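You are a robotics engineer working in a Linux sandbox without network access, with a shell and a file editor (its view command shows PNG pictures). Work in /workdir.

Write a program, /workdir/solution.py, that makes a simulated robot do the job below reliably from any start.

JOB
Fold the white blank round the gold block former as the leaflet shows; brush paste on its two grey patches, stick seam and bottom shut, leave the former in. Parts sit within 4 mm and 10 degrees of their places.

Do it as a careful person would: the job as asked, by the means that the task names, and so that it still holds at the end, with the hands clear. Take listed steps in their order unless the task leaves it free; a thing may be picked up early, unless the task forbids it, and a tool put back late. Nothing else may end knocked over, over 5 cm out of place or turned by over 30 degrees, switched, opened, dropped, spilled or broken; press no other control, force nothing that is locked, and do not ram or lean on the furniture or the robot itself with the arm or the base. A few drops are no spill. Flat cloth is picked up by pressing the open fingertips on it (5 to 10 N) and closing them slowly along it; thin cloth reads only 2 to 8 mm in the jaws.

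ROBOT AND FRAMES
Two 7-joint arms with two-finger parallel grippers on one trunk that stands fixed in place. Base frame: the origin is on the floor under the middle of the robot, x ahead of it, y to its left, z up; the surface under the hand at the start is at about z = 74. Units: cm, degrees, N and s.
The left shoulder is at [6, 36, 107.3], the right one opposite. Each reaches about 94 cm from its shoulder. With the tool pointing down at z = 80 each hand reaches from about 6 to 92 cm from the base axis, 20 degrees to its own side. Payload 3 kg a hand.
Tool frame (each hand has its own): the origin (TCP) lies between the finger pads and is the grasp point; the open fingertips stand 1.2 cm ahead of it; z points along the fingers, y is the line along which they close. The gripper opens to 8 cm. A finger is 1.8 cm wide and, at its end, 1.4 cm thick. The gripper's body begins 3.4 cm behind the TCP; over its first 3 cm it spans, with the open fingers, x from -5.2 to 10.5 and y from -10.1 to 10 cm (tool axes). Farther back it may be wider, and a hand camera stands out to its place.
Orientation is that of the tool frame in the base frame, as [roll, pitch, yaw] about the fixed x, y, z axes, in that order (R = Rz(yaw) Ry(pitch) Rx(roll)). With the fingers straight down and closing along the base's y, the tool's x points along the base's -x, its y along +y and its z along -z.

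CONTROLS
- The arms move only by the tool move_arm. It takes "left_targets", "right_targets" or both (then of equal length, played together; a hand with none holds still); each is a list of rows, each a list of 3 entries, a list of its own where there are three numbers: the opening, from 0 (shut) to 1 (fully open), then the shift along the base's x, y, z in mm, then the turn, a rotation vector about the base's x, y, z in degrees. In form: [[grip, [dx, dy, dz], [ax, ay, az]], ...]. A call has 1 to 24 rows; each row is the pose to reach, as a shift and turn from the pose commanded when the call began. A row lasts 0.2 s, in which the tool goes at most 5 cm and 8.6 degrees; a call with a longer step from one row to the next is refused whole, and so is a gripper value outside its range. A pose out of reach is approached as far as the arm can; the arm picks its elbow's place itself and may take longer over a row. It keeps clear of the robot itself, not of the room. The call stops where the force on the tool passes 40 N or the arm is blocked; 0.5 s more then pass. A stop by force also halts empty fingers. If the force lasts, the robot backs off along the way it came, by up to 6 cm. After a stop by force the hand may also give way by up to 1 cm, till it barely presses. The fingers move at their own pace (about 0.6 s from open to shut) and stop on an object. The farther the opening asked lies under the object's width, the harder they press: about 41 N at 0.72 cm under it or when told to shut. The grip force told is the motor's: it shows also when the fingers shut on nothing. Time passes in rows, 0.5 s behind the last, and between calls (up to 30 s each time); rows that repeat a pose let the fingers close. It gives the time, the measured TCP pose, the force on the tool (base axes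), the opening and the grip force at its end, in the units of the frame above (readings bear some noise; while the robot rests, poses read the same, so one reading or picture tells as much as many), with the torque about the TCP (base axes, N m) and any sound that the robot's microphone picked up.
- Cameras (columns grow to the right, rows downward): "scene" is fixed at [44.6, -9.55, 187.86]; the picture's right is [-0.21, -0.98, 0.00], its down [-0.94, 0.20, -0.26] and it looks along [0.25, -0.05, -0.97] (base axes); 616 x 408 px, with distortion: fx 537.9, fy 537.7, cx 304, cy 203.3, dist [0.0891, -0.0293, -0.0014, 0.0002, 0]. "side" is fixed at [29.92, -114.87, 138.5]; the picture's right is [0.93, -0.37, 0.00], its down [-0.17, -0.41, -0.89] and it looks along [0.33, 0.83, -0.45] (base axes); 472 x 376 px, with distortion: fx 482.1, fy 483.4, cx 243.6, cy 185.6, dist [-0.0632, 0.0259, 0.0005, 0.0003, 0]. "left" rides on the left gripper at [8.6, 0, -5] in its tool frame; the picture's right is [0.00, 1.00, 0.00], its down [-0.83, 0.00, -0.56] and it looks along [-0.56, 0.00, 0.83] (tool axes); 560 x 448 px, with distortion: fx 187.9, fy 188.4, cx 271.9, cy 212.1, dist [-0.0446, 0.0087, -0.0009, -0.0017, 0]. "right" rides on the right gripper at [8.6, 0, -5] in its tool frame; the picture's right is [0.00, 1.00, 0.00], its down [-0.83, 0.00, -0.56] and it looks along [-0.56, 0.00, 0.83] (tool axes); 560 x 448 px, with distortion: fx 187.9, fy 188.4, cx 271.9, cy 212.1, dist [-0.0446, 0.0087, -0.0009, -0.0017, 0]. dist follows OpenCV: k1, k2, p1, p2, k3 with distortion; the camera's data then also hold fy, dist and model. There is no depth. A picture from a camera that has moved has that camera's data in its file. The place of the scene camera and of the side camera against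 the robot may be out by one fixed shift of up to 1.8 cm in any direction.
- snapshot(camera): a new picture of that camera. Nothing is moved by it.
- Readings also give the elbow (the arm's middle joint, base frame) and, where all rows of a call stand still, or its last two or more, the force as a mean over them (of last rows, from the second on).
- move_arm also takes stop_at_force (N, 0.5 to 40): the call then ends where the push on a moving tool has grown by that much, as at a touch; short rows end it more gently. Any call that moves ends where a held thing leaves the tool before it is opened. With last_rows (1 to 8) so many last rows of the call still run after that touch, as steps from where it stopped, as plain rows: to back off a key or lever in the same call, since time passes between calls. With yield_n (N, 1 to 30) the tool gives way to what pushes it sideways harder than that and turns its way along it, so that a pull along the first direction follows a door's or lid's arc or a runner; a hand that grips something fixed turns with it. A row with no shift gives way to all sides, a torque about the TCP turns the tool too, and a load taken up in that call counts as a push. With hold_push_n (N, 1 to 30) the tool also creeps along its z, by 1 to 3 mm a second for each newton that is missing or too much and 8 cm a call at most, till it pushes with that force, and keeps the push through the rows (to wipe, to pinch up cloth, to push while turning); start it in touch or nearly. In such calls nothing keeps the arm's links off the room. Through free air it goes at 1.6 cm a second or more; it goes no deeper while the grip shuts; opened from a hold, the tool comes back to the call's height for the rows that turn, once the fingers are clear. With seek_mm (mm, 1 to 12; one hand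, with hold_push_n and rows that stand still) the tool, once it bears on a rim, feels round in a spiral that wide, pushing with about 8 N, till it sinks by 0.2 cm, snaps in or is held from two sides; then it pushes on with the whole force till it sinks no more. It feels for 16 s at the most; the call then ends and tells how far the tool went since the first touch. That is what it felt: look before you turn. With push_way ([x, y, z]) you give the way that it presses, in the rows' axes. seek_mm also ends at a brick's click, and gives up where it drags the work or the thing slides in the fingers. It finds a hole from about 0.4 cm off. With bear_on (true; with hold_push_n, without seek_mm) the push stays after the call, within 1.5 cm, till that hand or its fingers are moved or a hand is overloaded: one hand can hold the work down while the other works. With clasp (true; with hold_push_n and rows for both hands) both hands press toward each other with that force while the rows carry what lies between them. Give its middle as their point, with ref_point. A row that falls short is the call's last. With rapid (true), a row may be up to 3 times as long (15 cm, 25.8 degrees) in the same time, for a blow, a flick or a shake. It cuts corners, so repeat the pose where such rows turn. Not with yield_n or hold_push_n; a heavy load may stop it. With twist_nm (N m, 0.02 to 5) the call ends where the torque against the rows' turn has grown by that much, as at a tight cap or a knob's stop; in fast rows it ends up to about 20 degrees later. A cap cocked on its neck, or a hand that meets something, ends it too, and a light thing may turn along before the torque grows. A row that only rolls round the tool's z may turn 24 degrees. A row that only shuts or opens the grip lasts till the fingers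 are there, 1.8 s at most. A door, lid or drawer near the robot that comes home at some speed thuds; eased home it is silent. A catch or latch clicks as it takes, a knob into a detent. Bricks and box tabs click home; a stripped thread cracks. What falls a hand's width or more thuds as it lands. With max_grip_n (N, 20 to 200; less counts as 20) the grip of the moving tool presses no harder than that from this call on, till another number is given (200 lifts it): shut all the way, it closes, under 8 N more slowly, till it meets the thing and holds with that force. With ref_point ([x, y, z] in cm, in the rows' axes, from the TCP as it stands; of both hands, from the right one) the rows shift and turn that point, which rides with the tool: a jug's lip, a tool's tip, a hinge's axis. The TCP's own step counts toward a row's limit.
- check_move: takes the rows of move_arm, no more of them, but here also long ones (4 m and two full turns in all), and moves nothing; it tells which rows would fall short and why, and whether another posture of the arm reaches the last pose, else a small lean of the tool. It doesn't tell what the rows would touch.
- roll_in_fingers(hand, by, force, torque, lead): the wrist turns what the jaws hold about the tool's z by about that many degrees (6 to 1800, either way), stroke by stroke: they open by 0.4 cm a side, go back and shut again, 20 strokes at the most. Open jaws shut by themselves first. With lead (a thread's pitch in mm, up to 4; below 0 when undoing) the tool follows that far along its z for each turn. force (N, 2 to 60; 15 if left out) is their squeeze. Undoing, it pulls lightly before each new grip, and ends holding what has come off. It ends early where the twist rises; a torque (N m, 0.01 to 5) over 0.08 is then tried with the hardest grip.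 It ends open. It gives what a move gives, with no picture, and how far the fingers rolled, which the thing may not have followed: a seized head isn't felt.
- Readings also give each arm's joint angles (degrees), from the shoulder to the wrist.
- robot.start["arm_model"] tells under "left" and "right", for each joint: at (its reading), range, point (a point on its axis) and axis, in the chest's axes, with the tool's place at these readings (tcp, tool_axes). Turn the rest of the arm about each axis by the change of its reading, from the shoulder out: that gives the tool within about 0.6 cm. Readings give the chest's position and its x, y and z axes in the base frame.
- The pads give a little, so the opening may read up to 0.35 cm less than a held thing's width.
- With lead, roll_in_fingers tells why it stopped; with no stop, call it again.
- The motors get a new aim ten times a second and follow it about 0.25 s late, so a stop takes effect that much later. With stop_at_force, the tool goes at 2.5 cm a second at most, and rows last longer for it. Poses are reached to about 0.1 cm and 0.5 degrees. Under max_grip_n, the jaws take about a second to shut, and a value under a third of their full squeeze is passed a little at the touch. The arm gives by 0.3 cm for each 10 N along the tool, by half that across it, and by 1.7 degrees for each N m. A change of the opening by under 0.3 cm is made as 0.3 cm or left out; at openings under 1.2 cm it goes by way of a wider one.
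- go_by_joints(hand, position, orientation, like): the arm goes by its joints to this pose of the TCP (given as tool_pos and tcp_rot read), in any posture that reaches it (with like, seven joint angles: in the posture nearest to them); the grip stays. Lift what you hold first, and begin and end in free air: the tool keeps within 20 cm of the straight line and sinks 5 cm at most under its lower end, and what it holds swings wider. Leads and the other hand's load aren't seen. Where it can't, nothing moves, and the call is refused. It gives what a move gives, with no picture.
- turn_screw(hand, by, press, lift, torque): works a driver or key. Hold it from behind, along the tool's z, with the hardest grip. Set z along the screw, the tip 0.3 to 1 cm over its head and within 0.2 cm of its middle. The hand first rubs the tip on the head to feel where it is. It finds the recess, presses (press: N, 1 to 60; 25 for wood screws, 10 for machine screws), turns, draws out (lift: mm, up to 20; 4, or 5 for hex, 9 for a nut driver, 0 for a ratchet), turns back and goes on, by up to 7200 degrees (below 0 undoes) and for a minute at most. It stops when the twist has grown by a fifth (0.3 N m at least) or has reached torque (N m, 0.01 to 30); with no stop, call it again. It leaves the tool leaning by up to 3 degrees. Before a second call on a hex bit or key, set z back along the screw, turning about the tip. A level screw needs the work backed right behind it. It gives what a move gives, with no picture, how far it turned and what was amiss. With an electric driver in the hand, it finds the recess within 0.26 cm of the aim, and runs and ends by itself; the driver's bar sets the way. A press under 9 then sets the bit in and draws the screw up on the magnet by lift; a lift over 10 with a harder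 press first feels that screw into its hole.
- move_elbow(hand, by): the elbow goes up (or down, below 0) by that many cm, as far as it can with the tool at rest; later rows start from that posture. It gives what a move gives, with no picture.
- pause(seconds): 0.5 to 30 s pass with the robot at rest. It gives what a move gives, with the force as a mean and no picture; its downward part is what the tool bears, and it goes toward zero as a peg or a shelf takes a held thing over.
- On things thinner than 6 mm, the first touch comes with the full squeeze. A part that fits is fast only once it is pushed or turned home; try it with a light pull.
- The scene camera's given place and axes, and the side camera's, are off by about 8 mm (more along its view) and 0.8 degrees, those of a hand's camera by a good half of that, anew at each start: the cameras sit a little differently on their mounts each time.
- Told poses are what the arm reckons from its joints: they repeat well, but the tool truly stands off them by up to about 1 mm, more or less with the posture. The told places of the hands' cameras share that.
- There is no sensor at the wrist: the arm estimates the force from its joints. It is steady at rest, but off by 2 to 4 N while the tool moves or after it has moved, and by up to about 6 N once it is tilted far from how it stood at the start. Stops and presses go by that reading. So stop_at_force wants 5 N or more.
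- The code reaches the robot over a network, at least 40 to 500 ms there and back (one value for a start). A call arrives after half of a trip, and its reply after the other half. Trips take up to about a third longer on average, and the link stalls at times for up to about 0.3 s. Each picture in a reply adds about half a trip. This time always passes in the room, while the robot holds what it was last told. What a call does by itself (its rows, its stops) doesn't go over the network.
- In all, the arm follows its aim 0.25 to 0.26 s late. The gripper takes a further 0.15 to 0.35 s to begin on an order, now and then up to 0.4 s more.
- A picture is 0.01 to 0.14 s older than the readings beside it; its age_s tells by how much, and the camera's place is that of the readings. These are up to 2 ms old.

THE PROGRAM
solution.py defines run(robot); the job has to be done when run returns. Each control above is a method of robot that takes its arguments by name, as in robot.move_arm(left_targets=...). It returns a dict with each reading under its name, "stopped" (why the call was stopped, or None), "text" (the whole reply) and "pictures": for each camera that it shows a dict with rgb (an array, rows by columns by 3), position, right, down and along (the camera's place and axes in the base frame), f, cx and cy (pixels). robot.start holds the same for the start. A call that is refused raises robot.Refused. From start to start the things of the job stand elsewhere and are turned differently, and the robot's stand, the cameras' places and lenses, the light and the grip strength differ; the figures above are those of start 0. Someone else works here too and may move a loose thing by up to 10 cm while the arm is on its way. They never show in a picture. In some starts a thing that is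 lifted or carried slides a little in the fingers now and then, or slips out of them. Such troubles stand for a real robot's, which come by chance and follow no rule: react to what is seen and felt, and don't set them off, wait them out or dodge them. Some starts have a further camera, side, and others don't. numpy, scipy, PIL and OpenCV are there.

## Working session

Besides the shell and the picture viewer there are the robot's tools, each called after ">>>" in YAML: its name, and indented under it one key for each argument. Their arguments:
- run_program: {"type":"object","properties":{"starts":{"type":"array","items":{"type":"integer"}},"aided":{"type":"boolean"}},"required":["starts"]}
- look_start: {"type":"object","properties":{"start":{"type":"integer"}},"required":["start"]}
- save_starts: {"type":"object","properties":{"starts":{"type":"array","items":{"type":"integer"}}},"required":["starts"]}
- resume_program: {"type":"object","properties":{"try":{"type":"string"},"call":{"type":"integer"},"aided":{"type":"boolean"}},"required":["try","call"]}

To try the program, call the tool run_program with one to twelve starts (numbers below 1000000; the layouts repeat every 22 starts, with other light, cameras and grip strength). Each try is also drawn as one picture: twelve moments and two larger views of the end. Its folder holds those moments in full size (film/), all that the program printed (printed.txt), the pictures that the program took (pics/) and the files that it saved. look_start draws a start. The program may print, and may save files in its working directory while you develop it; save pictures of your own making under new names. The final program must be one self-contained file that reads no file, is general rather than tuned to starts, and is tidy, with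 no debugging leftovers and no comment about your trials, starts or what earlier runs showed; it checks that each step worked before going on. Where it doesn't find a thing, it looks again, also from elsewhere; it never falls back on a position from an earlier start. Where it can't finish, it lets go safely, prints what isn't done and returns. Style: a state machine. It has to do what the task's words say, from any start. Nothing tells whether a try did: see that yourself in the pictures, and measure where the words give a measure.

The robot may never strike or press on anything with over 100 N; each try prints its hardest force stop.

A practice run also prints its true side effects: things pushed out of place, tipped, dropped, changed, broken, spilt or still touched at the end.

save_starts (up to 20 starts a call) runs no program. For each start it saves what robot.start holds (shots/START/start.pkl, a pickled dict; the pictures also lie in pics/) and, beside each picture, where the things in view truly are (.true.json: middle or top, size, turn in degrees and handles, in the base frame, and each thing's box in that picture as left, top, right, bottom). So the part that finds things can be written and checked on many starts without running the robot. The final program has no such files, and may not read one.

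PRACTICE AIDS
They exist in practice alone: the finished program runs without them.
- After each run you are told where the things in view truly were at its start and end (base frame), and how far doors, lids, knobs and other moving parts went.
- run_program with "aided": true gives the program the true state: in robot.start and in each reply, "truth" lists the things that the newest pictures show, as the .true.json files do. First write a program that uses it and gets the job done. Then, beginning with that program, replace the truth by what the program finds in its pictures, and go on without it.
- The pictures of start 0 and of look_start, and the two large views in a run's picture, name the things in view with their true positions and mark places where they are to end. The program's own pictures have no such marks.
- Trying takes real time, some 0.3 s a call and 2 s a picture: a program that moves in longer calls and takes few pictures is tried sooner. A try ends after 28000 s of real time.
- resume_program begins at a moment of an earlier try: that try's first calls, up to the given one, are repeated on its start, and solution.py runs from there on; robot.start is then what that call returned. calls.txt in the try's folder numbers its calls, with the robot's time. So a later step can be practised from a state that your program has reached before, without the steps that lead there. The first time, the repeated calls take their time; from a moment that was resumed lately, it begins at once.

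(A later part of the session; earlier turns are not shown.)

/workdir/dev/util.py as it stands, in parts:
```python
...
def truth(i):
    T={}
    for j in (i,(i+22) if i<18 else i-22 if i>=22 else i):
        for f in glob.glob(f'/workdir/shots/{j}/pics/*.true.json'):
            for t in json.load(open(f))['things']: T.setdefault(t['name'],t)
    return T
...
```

```bash
cd /workdir; cat dev/steps2.py; tail -30 solution.py; cat dev/kin.py dev/util.py dev/mont.py
```

```text
A,B='right','left'
def place(b,T,gap,site=(58,-1)):
    W=work(T); F=former(T); h='right'; y=10.3+gap
    b.go('left',[45,45,100])
    b.go(h,F.pose((0,0,12),-90),g=3.6)
    b.go(h,F(0,0,2.0),step=2); b.grip(h,0); b.up(h,8)
    b.go(h,W.pose((0,y,12),-90))
    b.go(h,W(0,y,5.5),step=2); b.go(h,W(0,y,4.5),step=.3)
    c=Frame([*site,74],90)(3.8,7,0)
    def at(a): return Frame(c-rz(a)@[3.8,7,0],a).pose((0,y,4.5),-90)
    b.go(h,at(W.yaw),step=2)
    b.path(h,[at(a) for a in np.linspace(W.yaw,90,30)],step=2,turn=7)
    W=work(b.show('dragged',(h,)))
    b.up(h,.6); b.go(h,W.pose((0,y,5.1),-90)); b.go(h,W(0,y,4.65),step=.3)
    b.grip(h,3.6); b.up(h,16)
    return work(b.show('placed',(h,)))
def paste(b,W,pot):
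    h='right'
    b.go(h,pot.pose((-8,16,20),95,-15),g=4); b.go(h,pot(0,0,20),step=2)
    b.go(h,pot(0,0,10),step=2); b.grip(h,0); b.go(h,pot(0,0,18),step=1.5); b.go(h,pot(0,12,18))
    b.go(h,W.pose((19.0,2.6,16),100,-15)); b.go(h,W(19,2.6,8.8+2.6),step=2); b.go(h,W(19,2.6,8.8+1.9),step=.4)
    b.go(h,W(19,14.6,8.8+1.9),step=.6); b.up(h,7.5)
    b.go(h,pot.pose((0,12,18),95,-15)); b.go(h,pot(0,0,18),step=2); b.go(h,pot(0,0,10),step=1.5); b.grip(h,0); b.go(h,pot(0,0,18),step=1.5); b.go(h,pot(0,12,18))
    b.go(h,W.pose((-1.2,-2.7,18),100,-15)); b.go(h,W(-1.2,-2.7,8.8+2),step=2); b.go(h,W(-1.2,-2.7,8.8+1.1),step=.3)
    b.go(h,W(1.2,-2.7,8.8+1.1),step=.3); b.up(h,8.3)
    b.go(h,pot.pose((0,12,18),95,-15)); b.go(h,pot(0,0,18),step=2); b.go(h,pot(0,0,10.05),step=1.5); b.grip(h,4); b.up(h,12); b.go(h,pot(0,12,22))
    b.go(h,W.pose((-8,8,12),0,45),g=8)
    return work(b.show('pasted',(h,)))
def tube(b,W):
    l,r=A,B
    PL=lambda x,z,t=45,at=U,y=9:W.pose((x,y,z),0,t,at=at)
    PR=lambda x,z,t=45,at=U,y=8:W.pose((x,y,z),180,t,at=at)
    b.go(l,PL(-16,10),g=8); b.go(l,PL(-15,1.6),step=2)
    b.go(r,PR(14,14,y=5.5),g=0); b.go(r,PR(7,6,y=5.5)); b.go(r,PR(5.05,3.5,y=5.5),step=1)
    b.go(l,PL(-12.2,1.6),step=1)
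    b.path(l,[PL(*p) for p in arc((-5,0),165,86,7.36,7.36)],step=1)
    b.path(l,[PL(-3.6,7.2,at=U),PL(-3.9,5.9,at=L),PL(-3.5,5.5,at=L),PL(-3.5,5.25,at=L)],step=.4)
    b.wait(12); W=work(b.show('flap',(l,r)))
    b.path(l,[PL(-4.5,7,at=L),PL(-8,7.5,at=L),PL(-12,6),PL(-11,3.2)],step=1)
    b.path(l,[PL(*p,t=t,y=10.5) for p,t in zip(arc((-5,0),140,88,4.9,4.5),np.linspace(45,65,12))],step=1)
    b.go(r,PR(9,8,y=5.5)); b.go(r,PR(23,8,y=5.5)); b.go(r,PR(22.5,1.5,y=5.5),step=2); b.go(r,PR(19.8,1.5,y=5.5),step=.7)
    P=lambda pts,**k:[PR(*p,y=5.5,**k) for p in pts]
    b.path(r,P(arc((5,0),5.8,30,14.85,14.5,3)+arc((5,0),30,55,14.5,13.2,4)+arc((5,0),55,110,13.2,12.9,4)),step=1.2)
    b.path(r,P(arc((5,5.7),135,160,6.3,7.4,4)+arc((5,5.7),160,182,7.4,8.3,2.5),at=L),step=1); b.wait(10); b.show('seam',(l,r))
    b.go(l,PL(-14,7,60),step=1); b.go(r,PR(-3.3,7.5,at=L,y=5.5),step=.5); b.go(r,PR(3,13,at=L,y=8))
    return work(b.show('tube',(l,r)))
def P(W,h,x,y,z,t=45,at=U,edge=0,a=0):
    s=1 if h==A else -1
    return W.pose((x,y,z),a if h==A else 180-a,t,at=np.array(at)+[0,-s*edge,0])
def tucks(b,W):
    for h,o,s in ((A,B,-1),(B,A,1)):
        k=dict(edge=5.35,a=42)
        b.go(h,P(W,h,14*s,6,12),g=8); b.go(h,P(W,h,10*s,-1.8,8,55,**k))
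        b.go(o,P(W,o,-3*s,12,9,at=L),g=0); b.go(o,P(W,o,-3*s,12,5.3,at=L),step=.7)
        b.go(h,P(W,h,6*s,-1.8,3.1,55,**k),step=1.5)
        for a0,a1 in ((20,90),(90,105),(105,120)):
            b.path(h,[P(W,h,s*(5-1.7*sind(a)),.26-1.7*cosd(a),3.1,55,**k) for a in np.linspace(a0,a1,6)],step=.5); b.show('%d'%a1,(h,))
        b.wait(15); print(b.last[h+'_joint angles'])
        b.path(h,[P(W,h,3.8*s,-.5,3.1,55,**k),P(W,h,7*s,-2.5,3.1,55,**k),P(W,h,12*s,-2,10,**k)],step=1); b.show('free',(h,))
        if h==A: b.go(o,P(W,o,8,12,10))
def touching(W,h,x,y,z,n,t,a):
    """closed fingertip centred about (x,y,z), just outside the plane there with normal n"""
    R=tool(a if h==A else 180-a,t); n=np.array(n)
    return P(W,h,*(np.array([x,y,z])+n*(abs(n@R[:,0])*.9+abs(n@R[:,1])*1.4)),t,at=(0,0,1.2),a=a)
def bottom(b,W):
    h,o=B,A
    I=lambda f,rho=2.0:touching(W,h,1,.13-rho*cosd(f),5.66-rho*sind(f),(0,-sind(f),cosd(f)),55,60)
    b.go(h,I(0)+[0,0,3,0,0,0],g=0)
    for a0,a1 in ((5,60),(60,90),(90,110),(110,128)):
        b.path(h,[I(f) for f in np.linspace(a0,a1,7)],step=.5); b.show('inner%d'%a1,(h,))
    b.wait(15); print(b.last[h+'_joint angles'],b.last['left_elbow'],b.last['right_elbow'])
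    b.path(h,[I(90),I(55)],step=1); b.go(h,P(W,h,0,-5.5,4,40,edge=1.4,a=60),step=1.5); b.show('free',(h,))
    O=lambda y,z:P(W,h,0,y,z,40,edge=1.4,a=60)
    b.path(h,[O(-5.2,1.38),O(-3.3,1.38)],step=.6); b.show('scoop',(h,))
    for a0,a1 in ((23,55),(55,70),(70,80),(80,88)):
        b.path(h,[O(-r*cosd(f),r*sind(f)) for f,r in zip(np.linspace(a0,a1,5),np.linspace(3.55 if a0<30 else 3.1,3.1,5))],step=.5); b.show('outer%d'%a1,(h,))
    b.up(o,6); b.show('hold off',(h,))
    b.go(o,W.pose((0,26,12),90),g=4); b.go(o,W(0,25,3.5),step=2)
    for y in (23.6,22.8,22,21.5,21.2,21):
        b.go(o,W(0,y,3.5),step=.4); b.show('push %.1f'%y,(h,))
    b.wait(10); b.go(o,W(0,24,3.5)); b.up(o,10); b.go(h,O(-1,3.1),step=.5); b.show('off',(h,)); b.go(h,O(-5,6)); b.go(h,P(W,h,0,-4,10,45,a=60),g=8); b.wait(5); b.show('end',(h,'scene'))
        b.go(h,P(W,h,6*s,-1.8,3.1,55,**k),step=1.5)
        for a0,a1 in ((20,90),(90,105),(105,120)):
            b.path(h,[P(W,h,s*(5-1.7*sind(a)),.26-1.7*cosd(a),3.1,55,**k) for a in np.linspace(a0,a1,6)],step=.5); b.show('%d'%a1,(h,))
        b.wait(15); print(b.last[h+'_joint angles'])
        b.path(h,[P(W,h,3.8*s,-.5,3.1,55,**k),P(W,h,7*s,-2.5,3.1,55,**k),P(W,h,12*s,-2,10,**k)],step=1); b.show('free',(h,))
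        if h==A: b.go(o,P(W,o,8,12,10))
def touching(W,h,x,y,z,n,t,a):
    """closed fingertip centred about (x,y,z), just outside the plane there with normal n"""
    R=tool(a if h==A else 180-a,t); n=np.array(n)
    return P(W,h,*(np.array([x,y,z])+n*(abs(n@R[:,0])*.9+abs(n@R[:,1])*1.4)),t,at=(0,0,1.2),a=a)
def bottom(b,W):
    h,o=B,A
    I=lambda f,rho=2.0:touching(W,h,1,.13-rho*cosd(f),5.66-rho*sind(f),(0,-sind(f),cosd(f)),55,60)
    b.go(h,I(0)+[0,0,3,0,0,0],g=0)
    for a0,a1 in ((5,60),(60,90),(90,110),(110,128)):
        b.path(h,[I(f) for f in np.linspace(a0,a1,7)],step=.5); b.show('inner%d'%a1,(h,))
    b.wait(15); print(b.last[h+'_joint angles'],b.last['left_elbow'],b.last['right_elbow'])
    b.path(h,[I(90),I(55)],step=1); b.go(h,P(W,h,0,-5.5,4,40,edge=1.4,a=60),step=1.5); b.show('free',(h,))
    O=lambda y,z:P(W,h,0,y,z,40,edge=1.4,a=60)
    b.path(h,[O(-5.2,1.38),O(-3.3,1.38)],step=.6); b.show('scoop',(h,))
    for a0,a1 in ((23,55),(55,70),(70,80),(80,88)):
        b.path(h,[O(-r*cosd(f),r*sind(f)) for f,r in zip(np.linspace(a0,a1,5),np.linspace(3.55 if a0<30 else 3.1,3.1,5))],step=.5); b.show('outer%d'%a1,(h,))
    b.up(o,6); b.show('hold off',(h,))
    b.go(o,W.pose((0,26,12),90),g=4); b.go(o,W(0,25,3.5),step=2)
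    for y in (23.6,22.8,22,21.5,21.2,21):
        b.go(o,W(0,y,3.5),step=.4); b.show('push %.1f'%y,(h,))
    b.wait(10); b.go(o,W(0,24,3.5)); b.up(o,10); b.go(h,O(-1,3.1),step=.5); b.show('off',(h,)); b.go(h,O(-5,6)); b.go(h,P(W,h,0,-4,10,45,a=60),g=8); b.wait(5); b.show('end',(h,'scene'))
def run(robot):
    b=Bot(robot); W=Frame([58.21,-.77,74],86); b.q['right'][2]-=.4; b.g['right']=0
    bottom(b,W)
import numpy as np
from scipy.spatial.transform import Rotation as Rot
def rodr(a,t):
    K=np.array([[0,-a[2],a[1]],[a[2],0,-a[0]],[-a[1],a[0],0]])
    return np.eye(3)+np.sin(t)*K+(1-np.cos(t))*K@K
class Chain:
    def __init__(s,start,h):
        m=start['arm_model'][h]; s.at=np.array(m['at']); s.rng=np.array(m['range'])
        o=np.array(start['chest position']); s.pt=np.array(m['point'])+o
        s.ax=np.array(m['axis']); s.ax/=np.linalg.norm(s.ax,axis=1)[:,None]
        s.tcp=np.array(m['tcp'])+o; s.R=Rot.from_matrix(np.array(m['tool_axes']).T).as_matrix()
    def fk(s,q):
        R=np.eye(3); t=np.zeros(3); P=[];A=[]
        for i in range(7):
            P.append(R@s.pt[i]+t); A.append(R@s.ax[i])
            r=rodr(s.ax[i],np.radians(q[i]-s.at[i])); t=R@(s.pt[i]-r@s.pt[i])+t; R=R@r
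        return R@s.tcp+t,R@s.R,np.array(P),np.array(A)
    def ik(s,p,R,q0,n=60,null=0.0):
        q=np.array(q0,float); mid=s.rng.mean(1); half=(s.rng[:,1]-s.rng[:,0])/2
        for k in range(n):
            t,Rt,P,A=s.fk(q)
            e=np.r_[p-t,20*Rot.from_matrix(R@Rt.T).as_rotvec()]
            if np.linalg.norm(e)<0.02 and (not null or k>n*0.7): break
            J=np.vstack([np.cross(A,t-P).T,20*A.T])
            Ji=J.T@np.linalg.inv(J@J.T+0.5*np.eye(6))
            dq=np.degrees(Ji@e)
            if null and k<n*0.7:
                g=-((q-mid)/half)**5*null; dq+=g-Ji@(J@g)
            dq*=min(1,15/np.abs(dq).max()); q=np.clip(q+dq,s.rng[:,0]+1,s.rng[:,1]-1)
        t,Rt,P,A=s.fk(q)
        e=np.r_[p-t,20*Rot.from_matrix(R@Rt.T).as_rotvec()]
        return q,np.linalg.norm(e),np.minimum(q-s.rng[:,0],s.rng[:,1]-q).min()
import json,glob,numpy as np,cv2,pickle
from base0 import *
def loadpic(path):
    c=json.load(open(path[:-4]+'.json')); c={k:(np.array(v) if isinstance(v,list) else v) for k,v in c.items()}
    c['rgb']=cv2.imread(path)[:,:,::-1].copy(); return c
def truth(i):
    T={}
    for j in (i,(i+22) if i<18 else i-22 if i>=22 else i):
        for f in glob.glob(f'/workdir/shots/{j}/pics/*.true.json'):
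            for t in json.load(open(f))['things']: T.setdefault(t['name'],t)
    return T
def proj(c,P):
    P=np.asarray(P,float); d=P-c['position']
    z=d@c['along']; x=d@c['right']/z; y=d@c['down']/z
    k1,k2,p1,p2,k3=c['dist']; r2=x*x+y*y; f=1+k1*r2+k2*r2*r2+k3*r2**3
    xd=x*f+2*p1*x*y+p2*(r2+2*x*x); yd=y*f+p1*(r2+2*y*y)+2*p2*x*y
    uv=np.stack([c['f']*xd+c['cx'],c['fy']*yd+c['cy']],-1)
    uv[(z<=0)|(r2>6)]=-1e4
    return uv
def rect(c,o,ex,ey,nx,ny):
    g=np.mgrid[0:ny,0:nx]; P=np.asarray(o)+g[1][...,None]*np.asarray(ex)+g[0][...,None]*np.asarray(ey)
    uv=proj(c,P).astype(np.float32)
    return cv2.remap(c['rgb'],uv[...,0],uv[...,1],cv2.INTER_CUBIC)
def save(p,rgb): cv2.imwrite(p,rgb[:,:,::-1])
import sys,cv2,numpy as np
# usage: mont.py out cols scale files...
out,cols,sc=sys.argv[1],int(sys.argv[2]),float(sys.argv[3])
ims=[]
for f in sys.argv[4:]:
    crop=None
    if '@' in f: f,c=f.split('@'); crop=list(map(int,c.split(',')))
    im=cv2.imread(f)
    if crop: im=im[crop[1]:crop[3],crop[0]:crop[2]]
    im=cv2.resize(im,None,fx=sc,fy=sc,interpolation=cv2.INTER_CUBIC if sc>1 else cv2.INTER_AREA)
    cv2.putText(im,f.split('/')[-1][:-4],(3,14),0,0.5,(0,255,255),1); ims.append(im)
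h=max(i.shape[0] for i in ims); w=max(i.shape[1] for i in ims)
rows=(len(ims)+cols-1)//cols
o=np.zeros((h*rows,w*cols,3),np.uint8)
for k,im in enumerate(ims): o[k//cols*h:k//cols*h+im.shape[0],k%cols*w:k%cols*w+im.shape[1]]=im
cv2.imwrite(out,o)
```

```bash
cd /workdir; ls shots/0 shots/0/pics; python3 dev/mont.py pics/m1.png 3 0.9 $(for i in 0 1 2 3 4 5 6 7 8 9 10 11; do cp shots/$i/pics/000_scene.png pics/s$i.png; echo pics/s$i.png; done); python3 dev/mont.py pics/m2.png 3 0.9 $(for i in 12 13 14 15 16 17 18 19 20 21 22 23; do cp shots/$i/pics/000_scene.png pics/s$i.png; echo pics/s$i.png; done)
```

```text
shots/0:
pics
start.pkl

shots/0/pics:
000_left.json
000_left.png
000_left.true.json
000_right.json
000_right.png
000_right.true.json
000_scene.json
000_scene.png
000_scene.true.json
000_side.json
000_side.png
000_side.true.json
```

View /workdir/pics/m1.png

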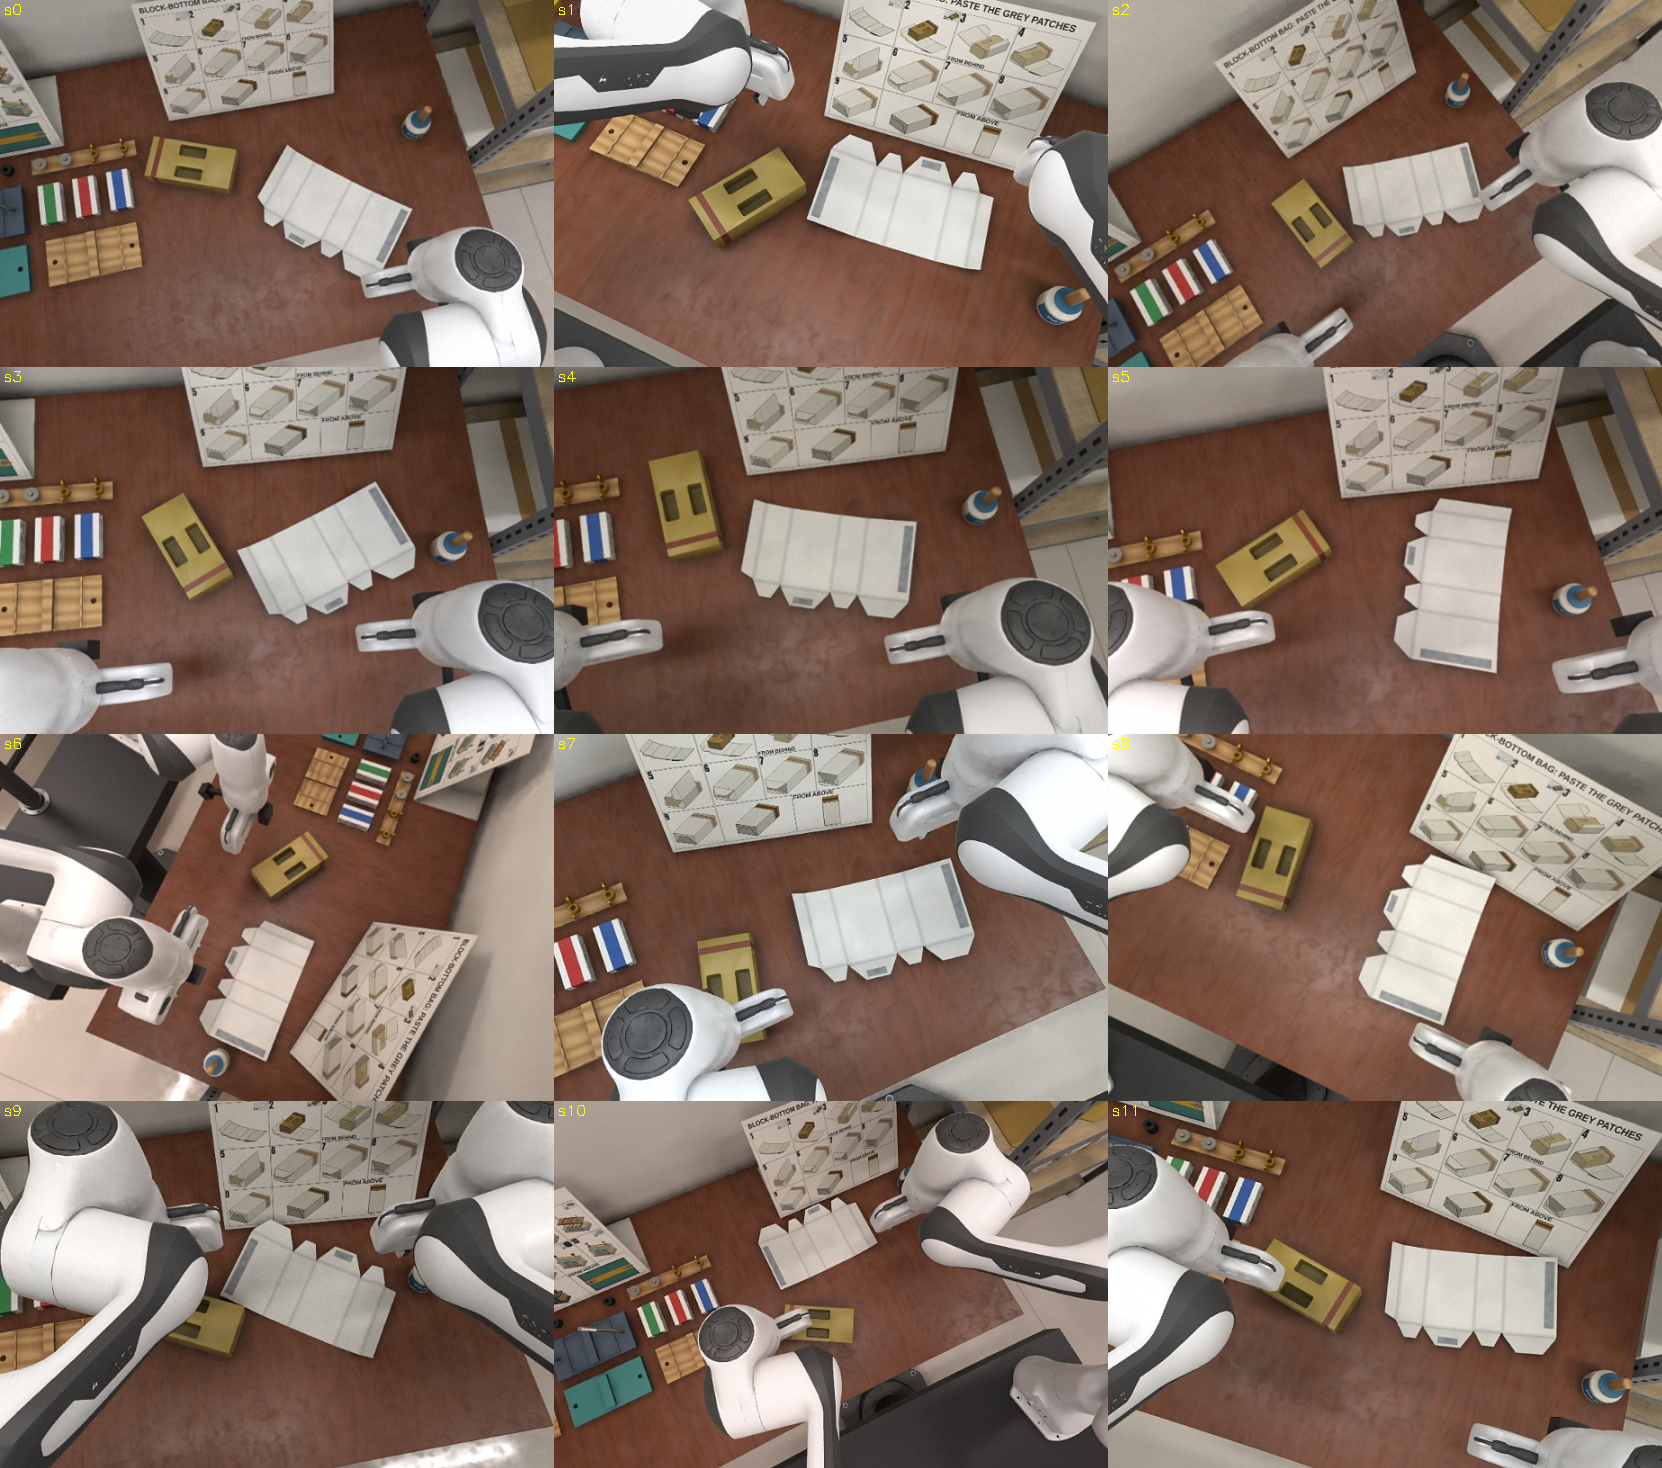

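View /workdir/pics/m2.png

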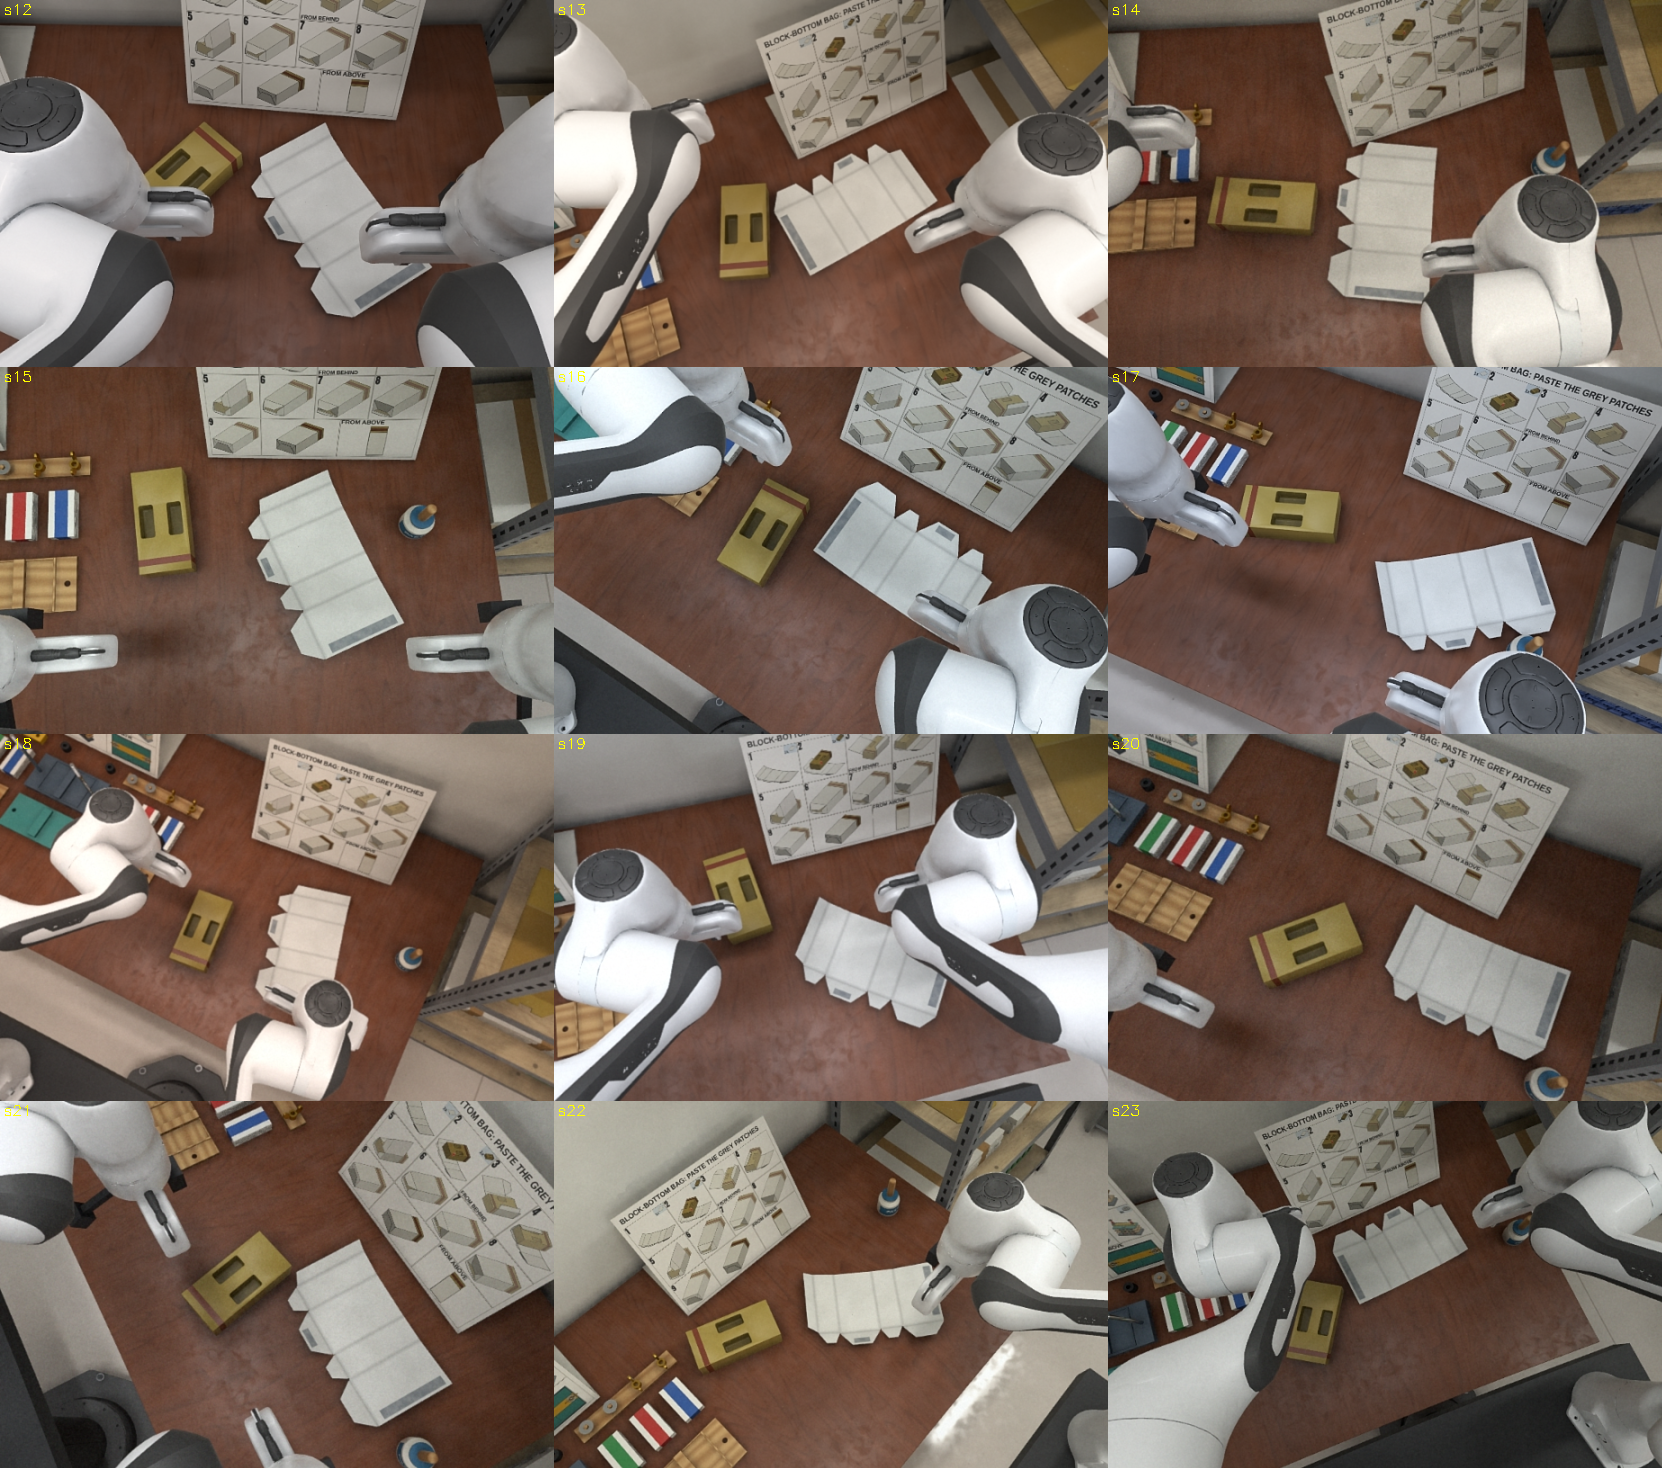

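```bash
cd /workdir; cat > dev/t4.py <<'E'
from util import *
T=truth(0)
for k,t in T.items(): print(k,{a:b for a,b in t.items() if a not in('name','box')})
for i in range(22):
    T=truth(i); s=pickle.load(open(f'shots/{i}/start.pkl','rb'))
    def g(n):
        for k in T:
            if k==n: return T[k]
    o='%2d '%i
    for n in ('white bag blank','gold block former'):
        t=g(n); o+='%s (%5.1f %5.1f) %4.0f | '%(n[:1],*t['centre'][:2],t['yaw']) if t else '-- | '
    for k,t in T.items():
        if 'pot' in k or 'leaflet' in k or 'press board' in k or 'sheet' in k:
            c=t.get('centre',t.get('top')); o+='%s (%5.1f %5.1f) %s| '%(k[:9],*c[:2],t.get('yaw'))
    print(o)
E
python3 dev/t4.py | cut -c1-260
```

```text
white bag blank {'centre': [67.2, -24.6, 74.0], 'size': [10.0, 16.3, 0.1], 'yaw': -131.0, 'tilt': 0, 'foot_top_z': [74.0, 74.1]}
gold block former {'centre': [81.4, 3.1, 76.6], 'size': [9.8, 20.0, 5.3], 'yaw': -22.0, 'tilt': 0, 'foot_top_z': [74.0, 79.3]}
white bag blank inner bottom flap {'centre': [49.8, -29.9, 76.0], 'handles': [[49.4, -28.4, 76.4]], 'moves': 'turns', 'axis': [0.64, 0.74, -0.2], 'pivot': [51.0, -31.1, 75.4], 'now': 21.5, 'shut_open': [90.0, 0.0]}
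white bag blank front {'centre': [57.1, -36.4, 75.4], 'moves': 'turns', 'axis': [-0.76, 0.65, 0.0], 'pivot': [60.3, -32.7, 74.4], 'now': 8.1, 'shut_open': [90.0, 0.0]}
top board {'centre': [65.8, 54.2, 75.1], 'size': [21.0, 10.6, 2.3], 'yaw': -90.0, 'tilt': 0, 'foot_top_z': [74.0, 76.3]}
white bag blank right tuck {'centre': [55.2, -24.4, 74.8], 'handles': [[54.7, -23.4, 75.3]], 'moves': 'turns', 'axis': [0.65, 0.75, -0.06], 'pivot': [56.2, -25.3, 74.2], 'now': 24.0, 'shut_open': [90.0, 0.0]}
white bag blank right side {'centre': [62.2, -30.6, 74.2], 'moves': 'turns', 'axis': [-0.76, 0.65, 0.0], 'pivot': [64.0, -28.5, 74.0], 'now': 3.6, 'shut_open': [90.0, 0.0]}
white bag blank outer bottom flap {'centre': [59.7, -18.2, 74.9], 'handles': [[59.2, -16.7, 75.5]], 'moves': 'turns', 'axis': [0.65, 0.76, 0.0], 'pivot': [61.0, -19.3, 74.0], 'now': 25.5, 'shut_open': [90.0, 0.0]}
white bag blank left tuck {'centre': [65.2, -12.9, 75.2], 'handles': [[64.6, -12.0, 75.7]], 'moves': 'turns', 'axis': [0.64, 0.74, 0.19], 'pivot': [66.3, -13.7, 74.6], 'now': 24.0, 'shut_open': [90.0, 0.0]}
white bag blank left side {'centre': [72.3, -18.9, 74.6], 'moves': 'turns', 'axis': [0.76, -0.65, 0.0], 'pivot': [70.6, -20.9, 74.0], 'now': 11.0, 'shut_open': [90.0, 0.0]}
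press bed {'centre': [79.5, 54.2, 83.1], 'size': [21.5, 11.5, 18.2], 'yaw': -90.0, 'tilt': 0, 'foot_top_z': [74.0, 92.2]}
press board {'centre': [65.8, 29.2, 74.8], 'size': [21.0, 10.6, 1.7], 'yaw': -90.0, 'tilt': 0, 'foot_top_z': [74.0, 75.7]}
white bag blank seam flap {'centre': [75.1, -16.2, 75.9], 'handles': [[73.8, -14.4, 76.2]], 'moves': 'turns', 'axis': [0.76, -0.65, 0.0], 'pivot': [74.2, -16.9, 75.1], 'now': 22.0, 'shut_open': [90.0, 0.0]}
 0 w ( 67.2 -24.6) -131 | g ( 81.4   3.1)  -22 | press boa ( 65.8  29.2) -90.0| 
 1 w ( 60.0  -7.2)   97 | g ( 48.8  24.0)   59 | paste pot ( 53.1 -34.7) -69.0| paste pot ( 53.1 -34.7) -69.0| press boa ( 50.8  49.2) -90.0| 
 2 w ( 68.5 -21.2) -113 | g ( 73.0   1.2)   95 | paste pot ( 80.3 -48.9) -96.0| press boa ( 65.8  34.2) -90.0| paste pot ( 80.3 -48.9) -96.0| 
 3 w ( 75.5  -9.7)  -68 | g ( 79.8  15.1)  117 | paste pot ( 74.8 -38.1) -57.0| paste pot ( 74.8 -38.1) -57.0| press boa ( 70.8  44.2) -90.0| 
 4 w ( 74.0 -14.8) -110 | g ( 87.0   7.8)   93 | paste pot ( 75.1 -49.6) -74.0| press boa ( 70.8  34.2) -90.0| paste pot ( 75.1 -49.6) -74.0| 
 5 w ( 72.8 -30.0)  158 | g ( 81.5   6.8) -157 | paste pot ( 61.1 -48.0) -104.0| paste pot ( 61.1 -48.0) -104.0| press boa ( 65.8  34.2) -90.0| 
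 6 w ( 67.8 -21.5)  -91 | g ( 62.0   8.7)  -32 | paste pot ( 64.0 -46.7) -66.0| paste pot ( 64.0 -46.7) -66.0| press boa ( 60.8  39.2) -90.0| 
 7 w ( 64.8  -5.6) -100 | g ( 61.9  23.2) -103 | paste pot ( 85.4 -28.5) -87.0| paste pot ( 85.4 -28.5) -87.0| press boa ( 65.8  49.2) -90.0| leaflet ( 97.9   1.7) -104.0| 
 8 w ( 65.6 -19.4) -175 | g ( 62.4  17.7)   99 | press boa ( 55.8  39.2) -90.0| paste pot ( 69.9 -44.7) -116.0| paste pot ( 69.9 -44.7) -116.0| 
 9 w ( 55.8 -16.5)   56 | g ( 56.3  11.4)  -27 | paste pot ( 56.6 -37.7) -104.0| paste pot ( 56.6 -37.7) -104.0| leaflet ( 83.8 -20.2) -95.0| press boa ( 55.8  39.2) -90.0| 
10 w ( 69.9  -0.2)   91 | g ( 47.1  14.0)  -29 | paste pot ( 76.5 -31.4) -116.0| paste pot ( 76.5 -31.4) -116.0| press boa ( 55.8  49.2) -90.0| leaflet ( 92.4 -10.5) -91.0| 
11 w ( 74.3  -5.7)  -79 | g ( 65.6  22.0)  167 | paste pot ( 63.9 -36.9) -103.0| press boa ( 65.8  49.2) -90.0| paste pot ( 63.9 -36.9) -103.0| 
12 w ( 68.1 -11.8) -150 | g ( 71.4  14.0) -133 | paste pot ( 70.5 -39.3) -115.0| press boa ( 60.8  44.2) -90.0| paste pot ( 70.5 -39.3) -115.0| 
13 w ( 59.6 -24.4)   98 | g ( 62.9   4.1)   72 | paste pot ( 53.7 -49.6) -118.0| paste pot ( 53.7 -49.6) -118.0| leaflet ( 87.1 -33.0) -85.0| 
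14 w ( 61.2 -22.4)  170 | g ( 62.0   4.2)   -9 | press boa ( 60.8  29.2) -90.0| paste pot ( 66.7 -55.7) -125.0| 
15 w ( 70.3 -13.5) -159 | g ( 76.3  16.2)   94 | paste pot ( 73.3 -32.8) -97.0| paste pot ( 73.3 -32.8) -97.0| press boa ( 65.8  44.2) -90.0| 
16 w ( 65.1 -13.5)   87 | g ( 55.8  17.5)  -86 | paste pot ( 57.6 -31.4) -61.0| paste pot ( 57.6 -31.4) -61.0| press boa ( 55.8  44.2) -90.0| leaflet ( 93.1  -4.4) -90.0| 
17 w ( 70.1 -24.3)  -58 | g ( 73.2  11.8)   18 | paste pot ( 64.0 -42.3) -106.0| paste pot ( 64.0 -42.3) -106.0| press boa ( 65.8  39.2) -90.0| 
18 w ( 71.5 -18.6) -166 | g ( 58.6   8.2)   96 | press boa ( 65.8  39.2) -90.0| paste pot ( 76.8 -44.3) -114.0| paste pot ( 76.8 -44.3) -114.0| 
19 w ( 52.2 -21.0) -125 | g ( 70.9   2.9)  -83 | paste pot ( 58.5 -46.7) -58.0| paste pot ( 58.5 -46.7) -58.0| press boa ( 50.8  34.2) -90.0| 
20 w ( 77.3 -33.8)  -92 | g ( 69.0  -4.8)   46 | paste pot ( 62.3 -55.4) -79.0| paste pot ( 62.3 -55.4) -79.0| press boa ( 65.8  29.2) -90.0| 
21 w ( 78.9 -11.8)  -90 | g ( 60.7   4.5)  103 | paste pot ( 74.2 -39.3) -71.0| paste pot ( 74.2 -39.3) -71.0| press boa ( 65.8  44.2) -90.0| 
```

```bash
cd /workdir; ls runs/024_start6 runs/024_start6/pics | head -80; python3 -c "
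import pickle;s=pickle.load(open('shots/0/start.pkl','rb'));print(s.keys());print(s['text'][:3000]); print(s['arm_model'])"
```

```text
runs/024_start6:
calls.txt
film
film.png
pics
printed.txt
solution.py

runs/024_start6/pics:
000_left.json
000_left.png
000_right.json
000_right.png
000_scene.json
000_scene.png
000_side.json
000_side.png
016_right.json
016_right.png
023_right.json
023_right.png
064_right.json
064_right.png
078_right.json
078_right.png
079_left.json
079_left.png
093_right.json
093_right.png
094_left.json
094_left.png
098_right.json
098_right.png
099_left.json
099_left.png
107_right.json
107_right.png
110_right.json
110_right.png
112_right.json
112_right.png
116_right.json
116_right.png
125_left.json
125_left.png
127_left.json
127_left.png
129_left.json
129_left.png
133_left.json
133_left.png
dict_keys(['stopped', 'text', 'time', 'left_tool_pos', 'left_tcp_rot', 'left_wrist_force', 'left_wrist_torque', 'left_width', 'left_grip_force', 'left_joint angles', 'left_elbow', 'right_tool_pos', 'right_tcp_rot', 'right_wrist_force', 'right_wrist_torque', 'right_width', 'right_grip_force', 'right_joint angles', 'right_elbow', 'chest position', 'chest axes', 'pictures', 'arm_model'])
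time: 0.0
left_tool_pos: [42.03, 57.55, 98.75]
left_tcp_rot: [-180.0, 0.0, 179.9]
left_wrist_force: [0.0, 0.0, 0.0]
left_wrist_torque: [0.0, 0.0, 0.0]
left_width: 8.0
left_grip_force: 0.1
left_joint angles: [-28.2, -15.2, -2.7, 148.8, -1.0, 46.4, -30.2]
left_elbow: [5.48, 36.19, 140.02]
right_tool_pos: [45.21, -33.82, 105.9]
right_tcp_rot: [180.0, 0.1, -179.9]
right_wrist_force: [0.0, 0.0, 0.0]
right_wrist_torque: [0.0, 0.0, 0.0]
right_width: 8.0
right_grip_force: 0.0
right_joint angles: [1.0, -26.6, 2.1, 147.5, 1.1, 59.0, 2.2]
right_elbow: [-0.8, -35.8, 139.29]
chest position: [0.01, -0.0, 107.32]
chest axes: [[1.0, -0.0002, 0.0], [0.0002, 1.0, 0.0], [0.0, 0.0, 1.0]]
{'left': {'at': [-28.19, -15.2, -2.71, 148.8, -1.0, 46.37, -30.15], 'range': [[-164.0, 164.0], [-99.0, 99.0], [-164.0, 164.0], [6.0, 174.0], [-164.0, 164.0], [-33.0, 179.0], [-209.0, 119.0]], 'point': [[6.0, 36.0, 0.0], [6.0, 36.0, 0.0], [-1.3, 32.09, 30.49], [5.52, 36.19, 32.66], [34.42, 53.12, 12.14], [34.42, 53.12, 12.14], [42.03, 57.54, 1.44]], 'axis': [[0.0, 0.0, -1.0], [-0.4724, 0.8814, 0.0], [0.2311, 0.1239, -0.965], [-0.5121, 0.8589, -0.0124], [-0.6262, -0.3634, 0.6898], [-0.5017, 0.865, 0.0002], [-0.0001, -0.0003, 1.0]], 'slides': [False, False, False, False, False, False, False], 'tcp': [42.03, 57.54, -8.56], 'tool_axes': [[-1.0, 0.0007, -0.0001], [0.0007, 1.0, 0.0003], [0.0001, 0.0003, -1.0]]}, 'right': {'at': [1.02, -26.56, 2.08, 147.5, 1.06, 58.96, 2.23], 'range': [[-164.0, 164.0], [-99.0, 99.0], [-164.0, 164.0], [6.0, 174.0], [-164.0, 164.0], [-33.0, 179.0], [-209.0, 119.0]], 'point': [[6.0, -36.0, 0.0], [6.0, -36.0, 0.0], [-8.13, -36.25, 28.27], [-0.76, -35.82, 31.95], [36.38, -34.16, 19.27], [36.38, -34.16, 19.27], [45.19, -33.8, 8.59]], 'axis': [[0.0, 0.0, 1.0], [-0.0178, 0.9998, 0.0], [-0.447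, -0.008, 0.8945], [-0.0502, 0.9986, -0.0162], [0.8569, 0.0347, -0.5144], [-0.0407, 0.9992, -0.0003], [0.0016, -0.0003, -1.0]], 'slides': [False, False, False, False, False, False, False], 'tcp': [45.2, -33.81, -1.41], 'tool_axes': [[-1.0, -0.0018, -0.0016], [-0.0018, 1.0, -0.0003], [0.0016, -0.0003, -1.0]]}}
```

```bash
cd /workdir; R=runs/024_start6/pics; python3 dev/mont.py pics/m1.png 3 1 $R/000_left.png $R/000_right.png $R/016_right.png $R/023_right.png $R/064_right.png $R/078_right.png $R/079_left.png $R/093_right.png $R/099_left.png; cat $R/023_right.json
```

```text
{"position": [53.9, -1.34, 99.66], "right": [-0.0529, -0.9986, -0.0021], "down": [-0.8246, 0.0424, 0.5641], "along": [-0.5633, 0.0316, -0.8256], "f": 187.9, "cx": 271.9, "cy": 212.1, "fy": 188.4, "dist": [-0.0446, 0.0087, -0.0009, -0.0017, 0], "model": "radial", "age_s": 0.068}
```

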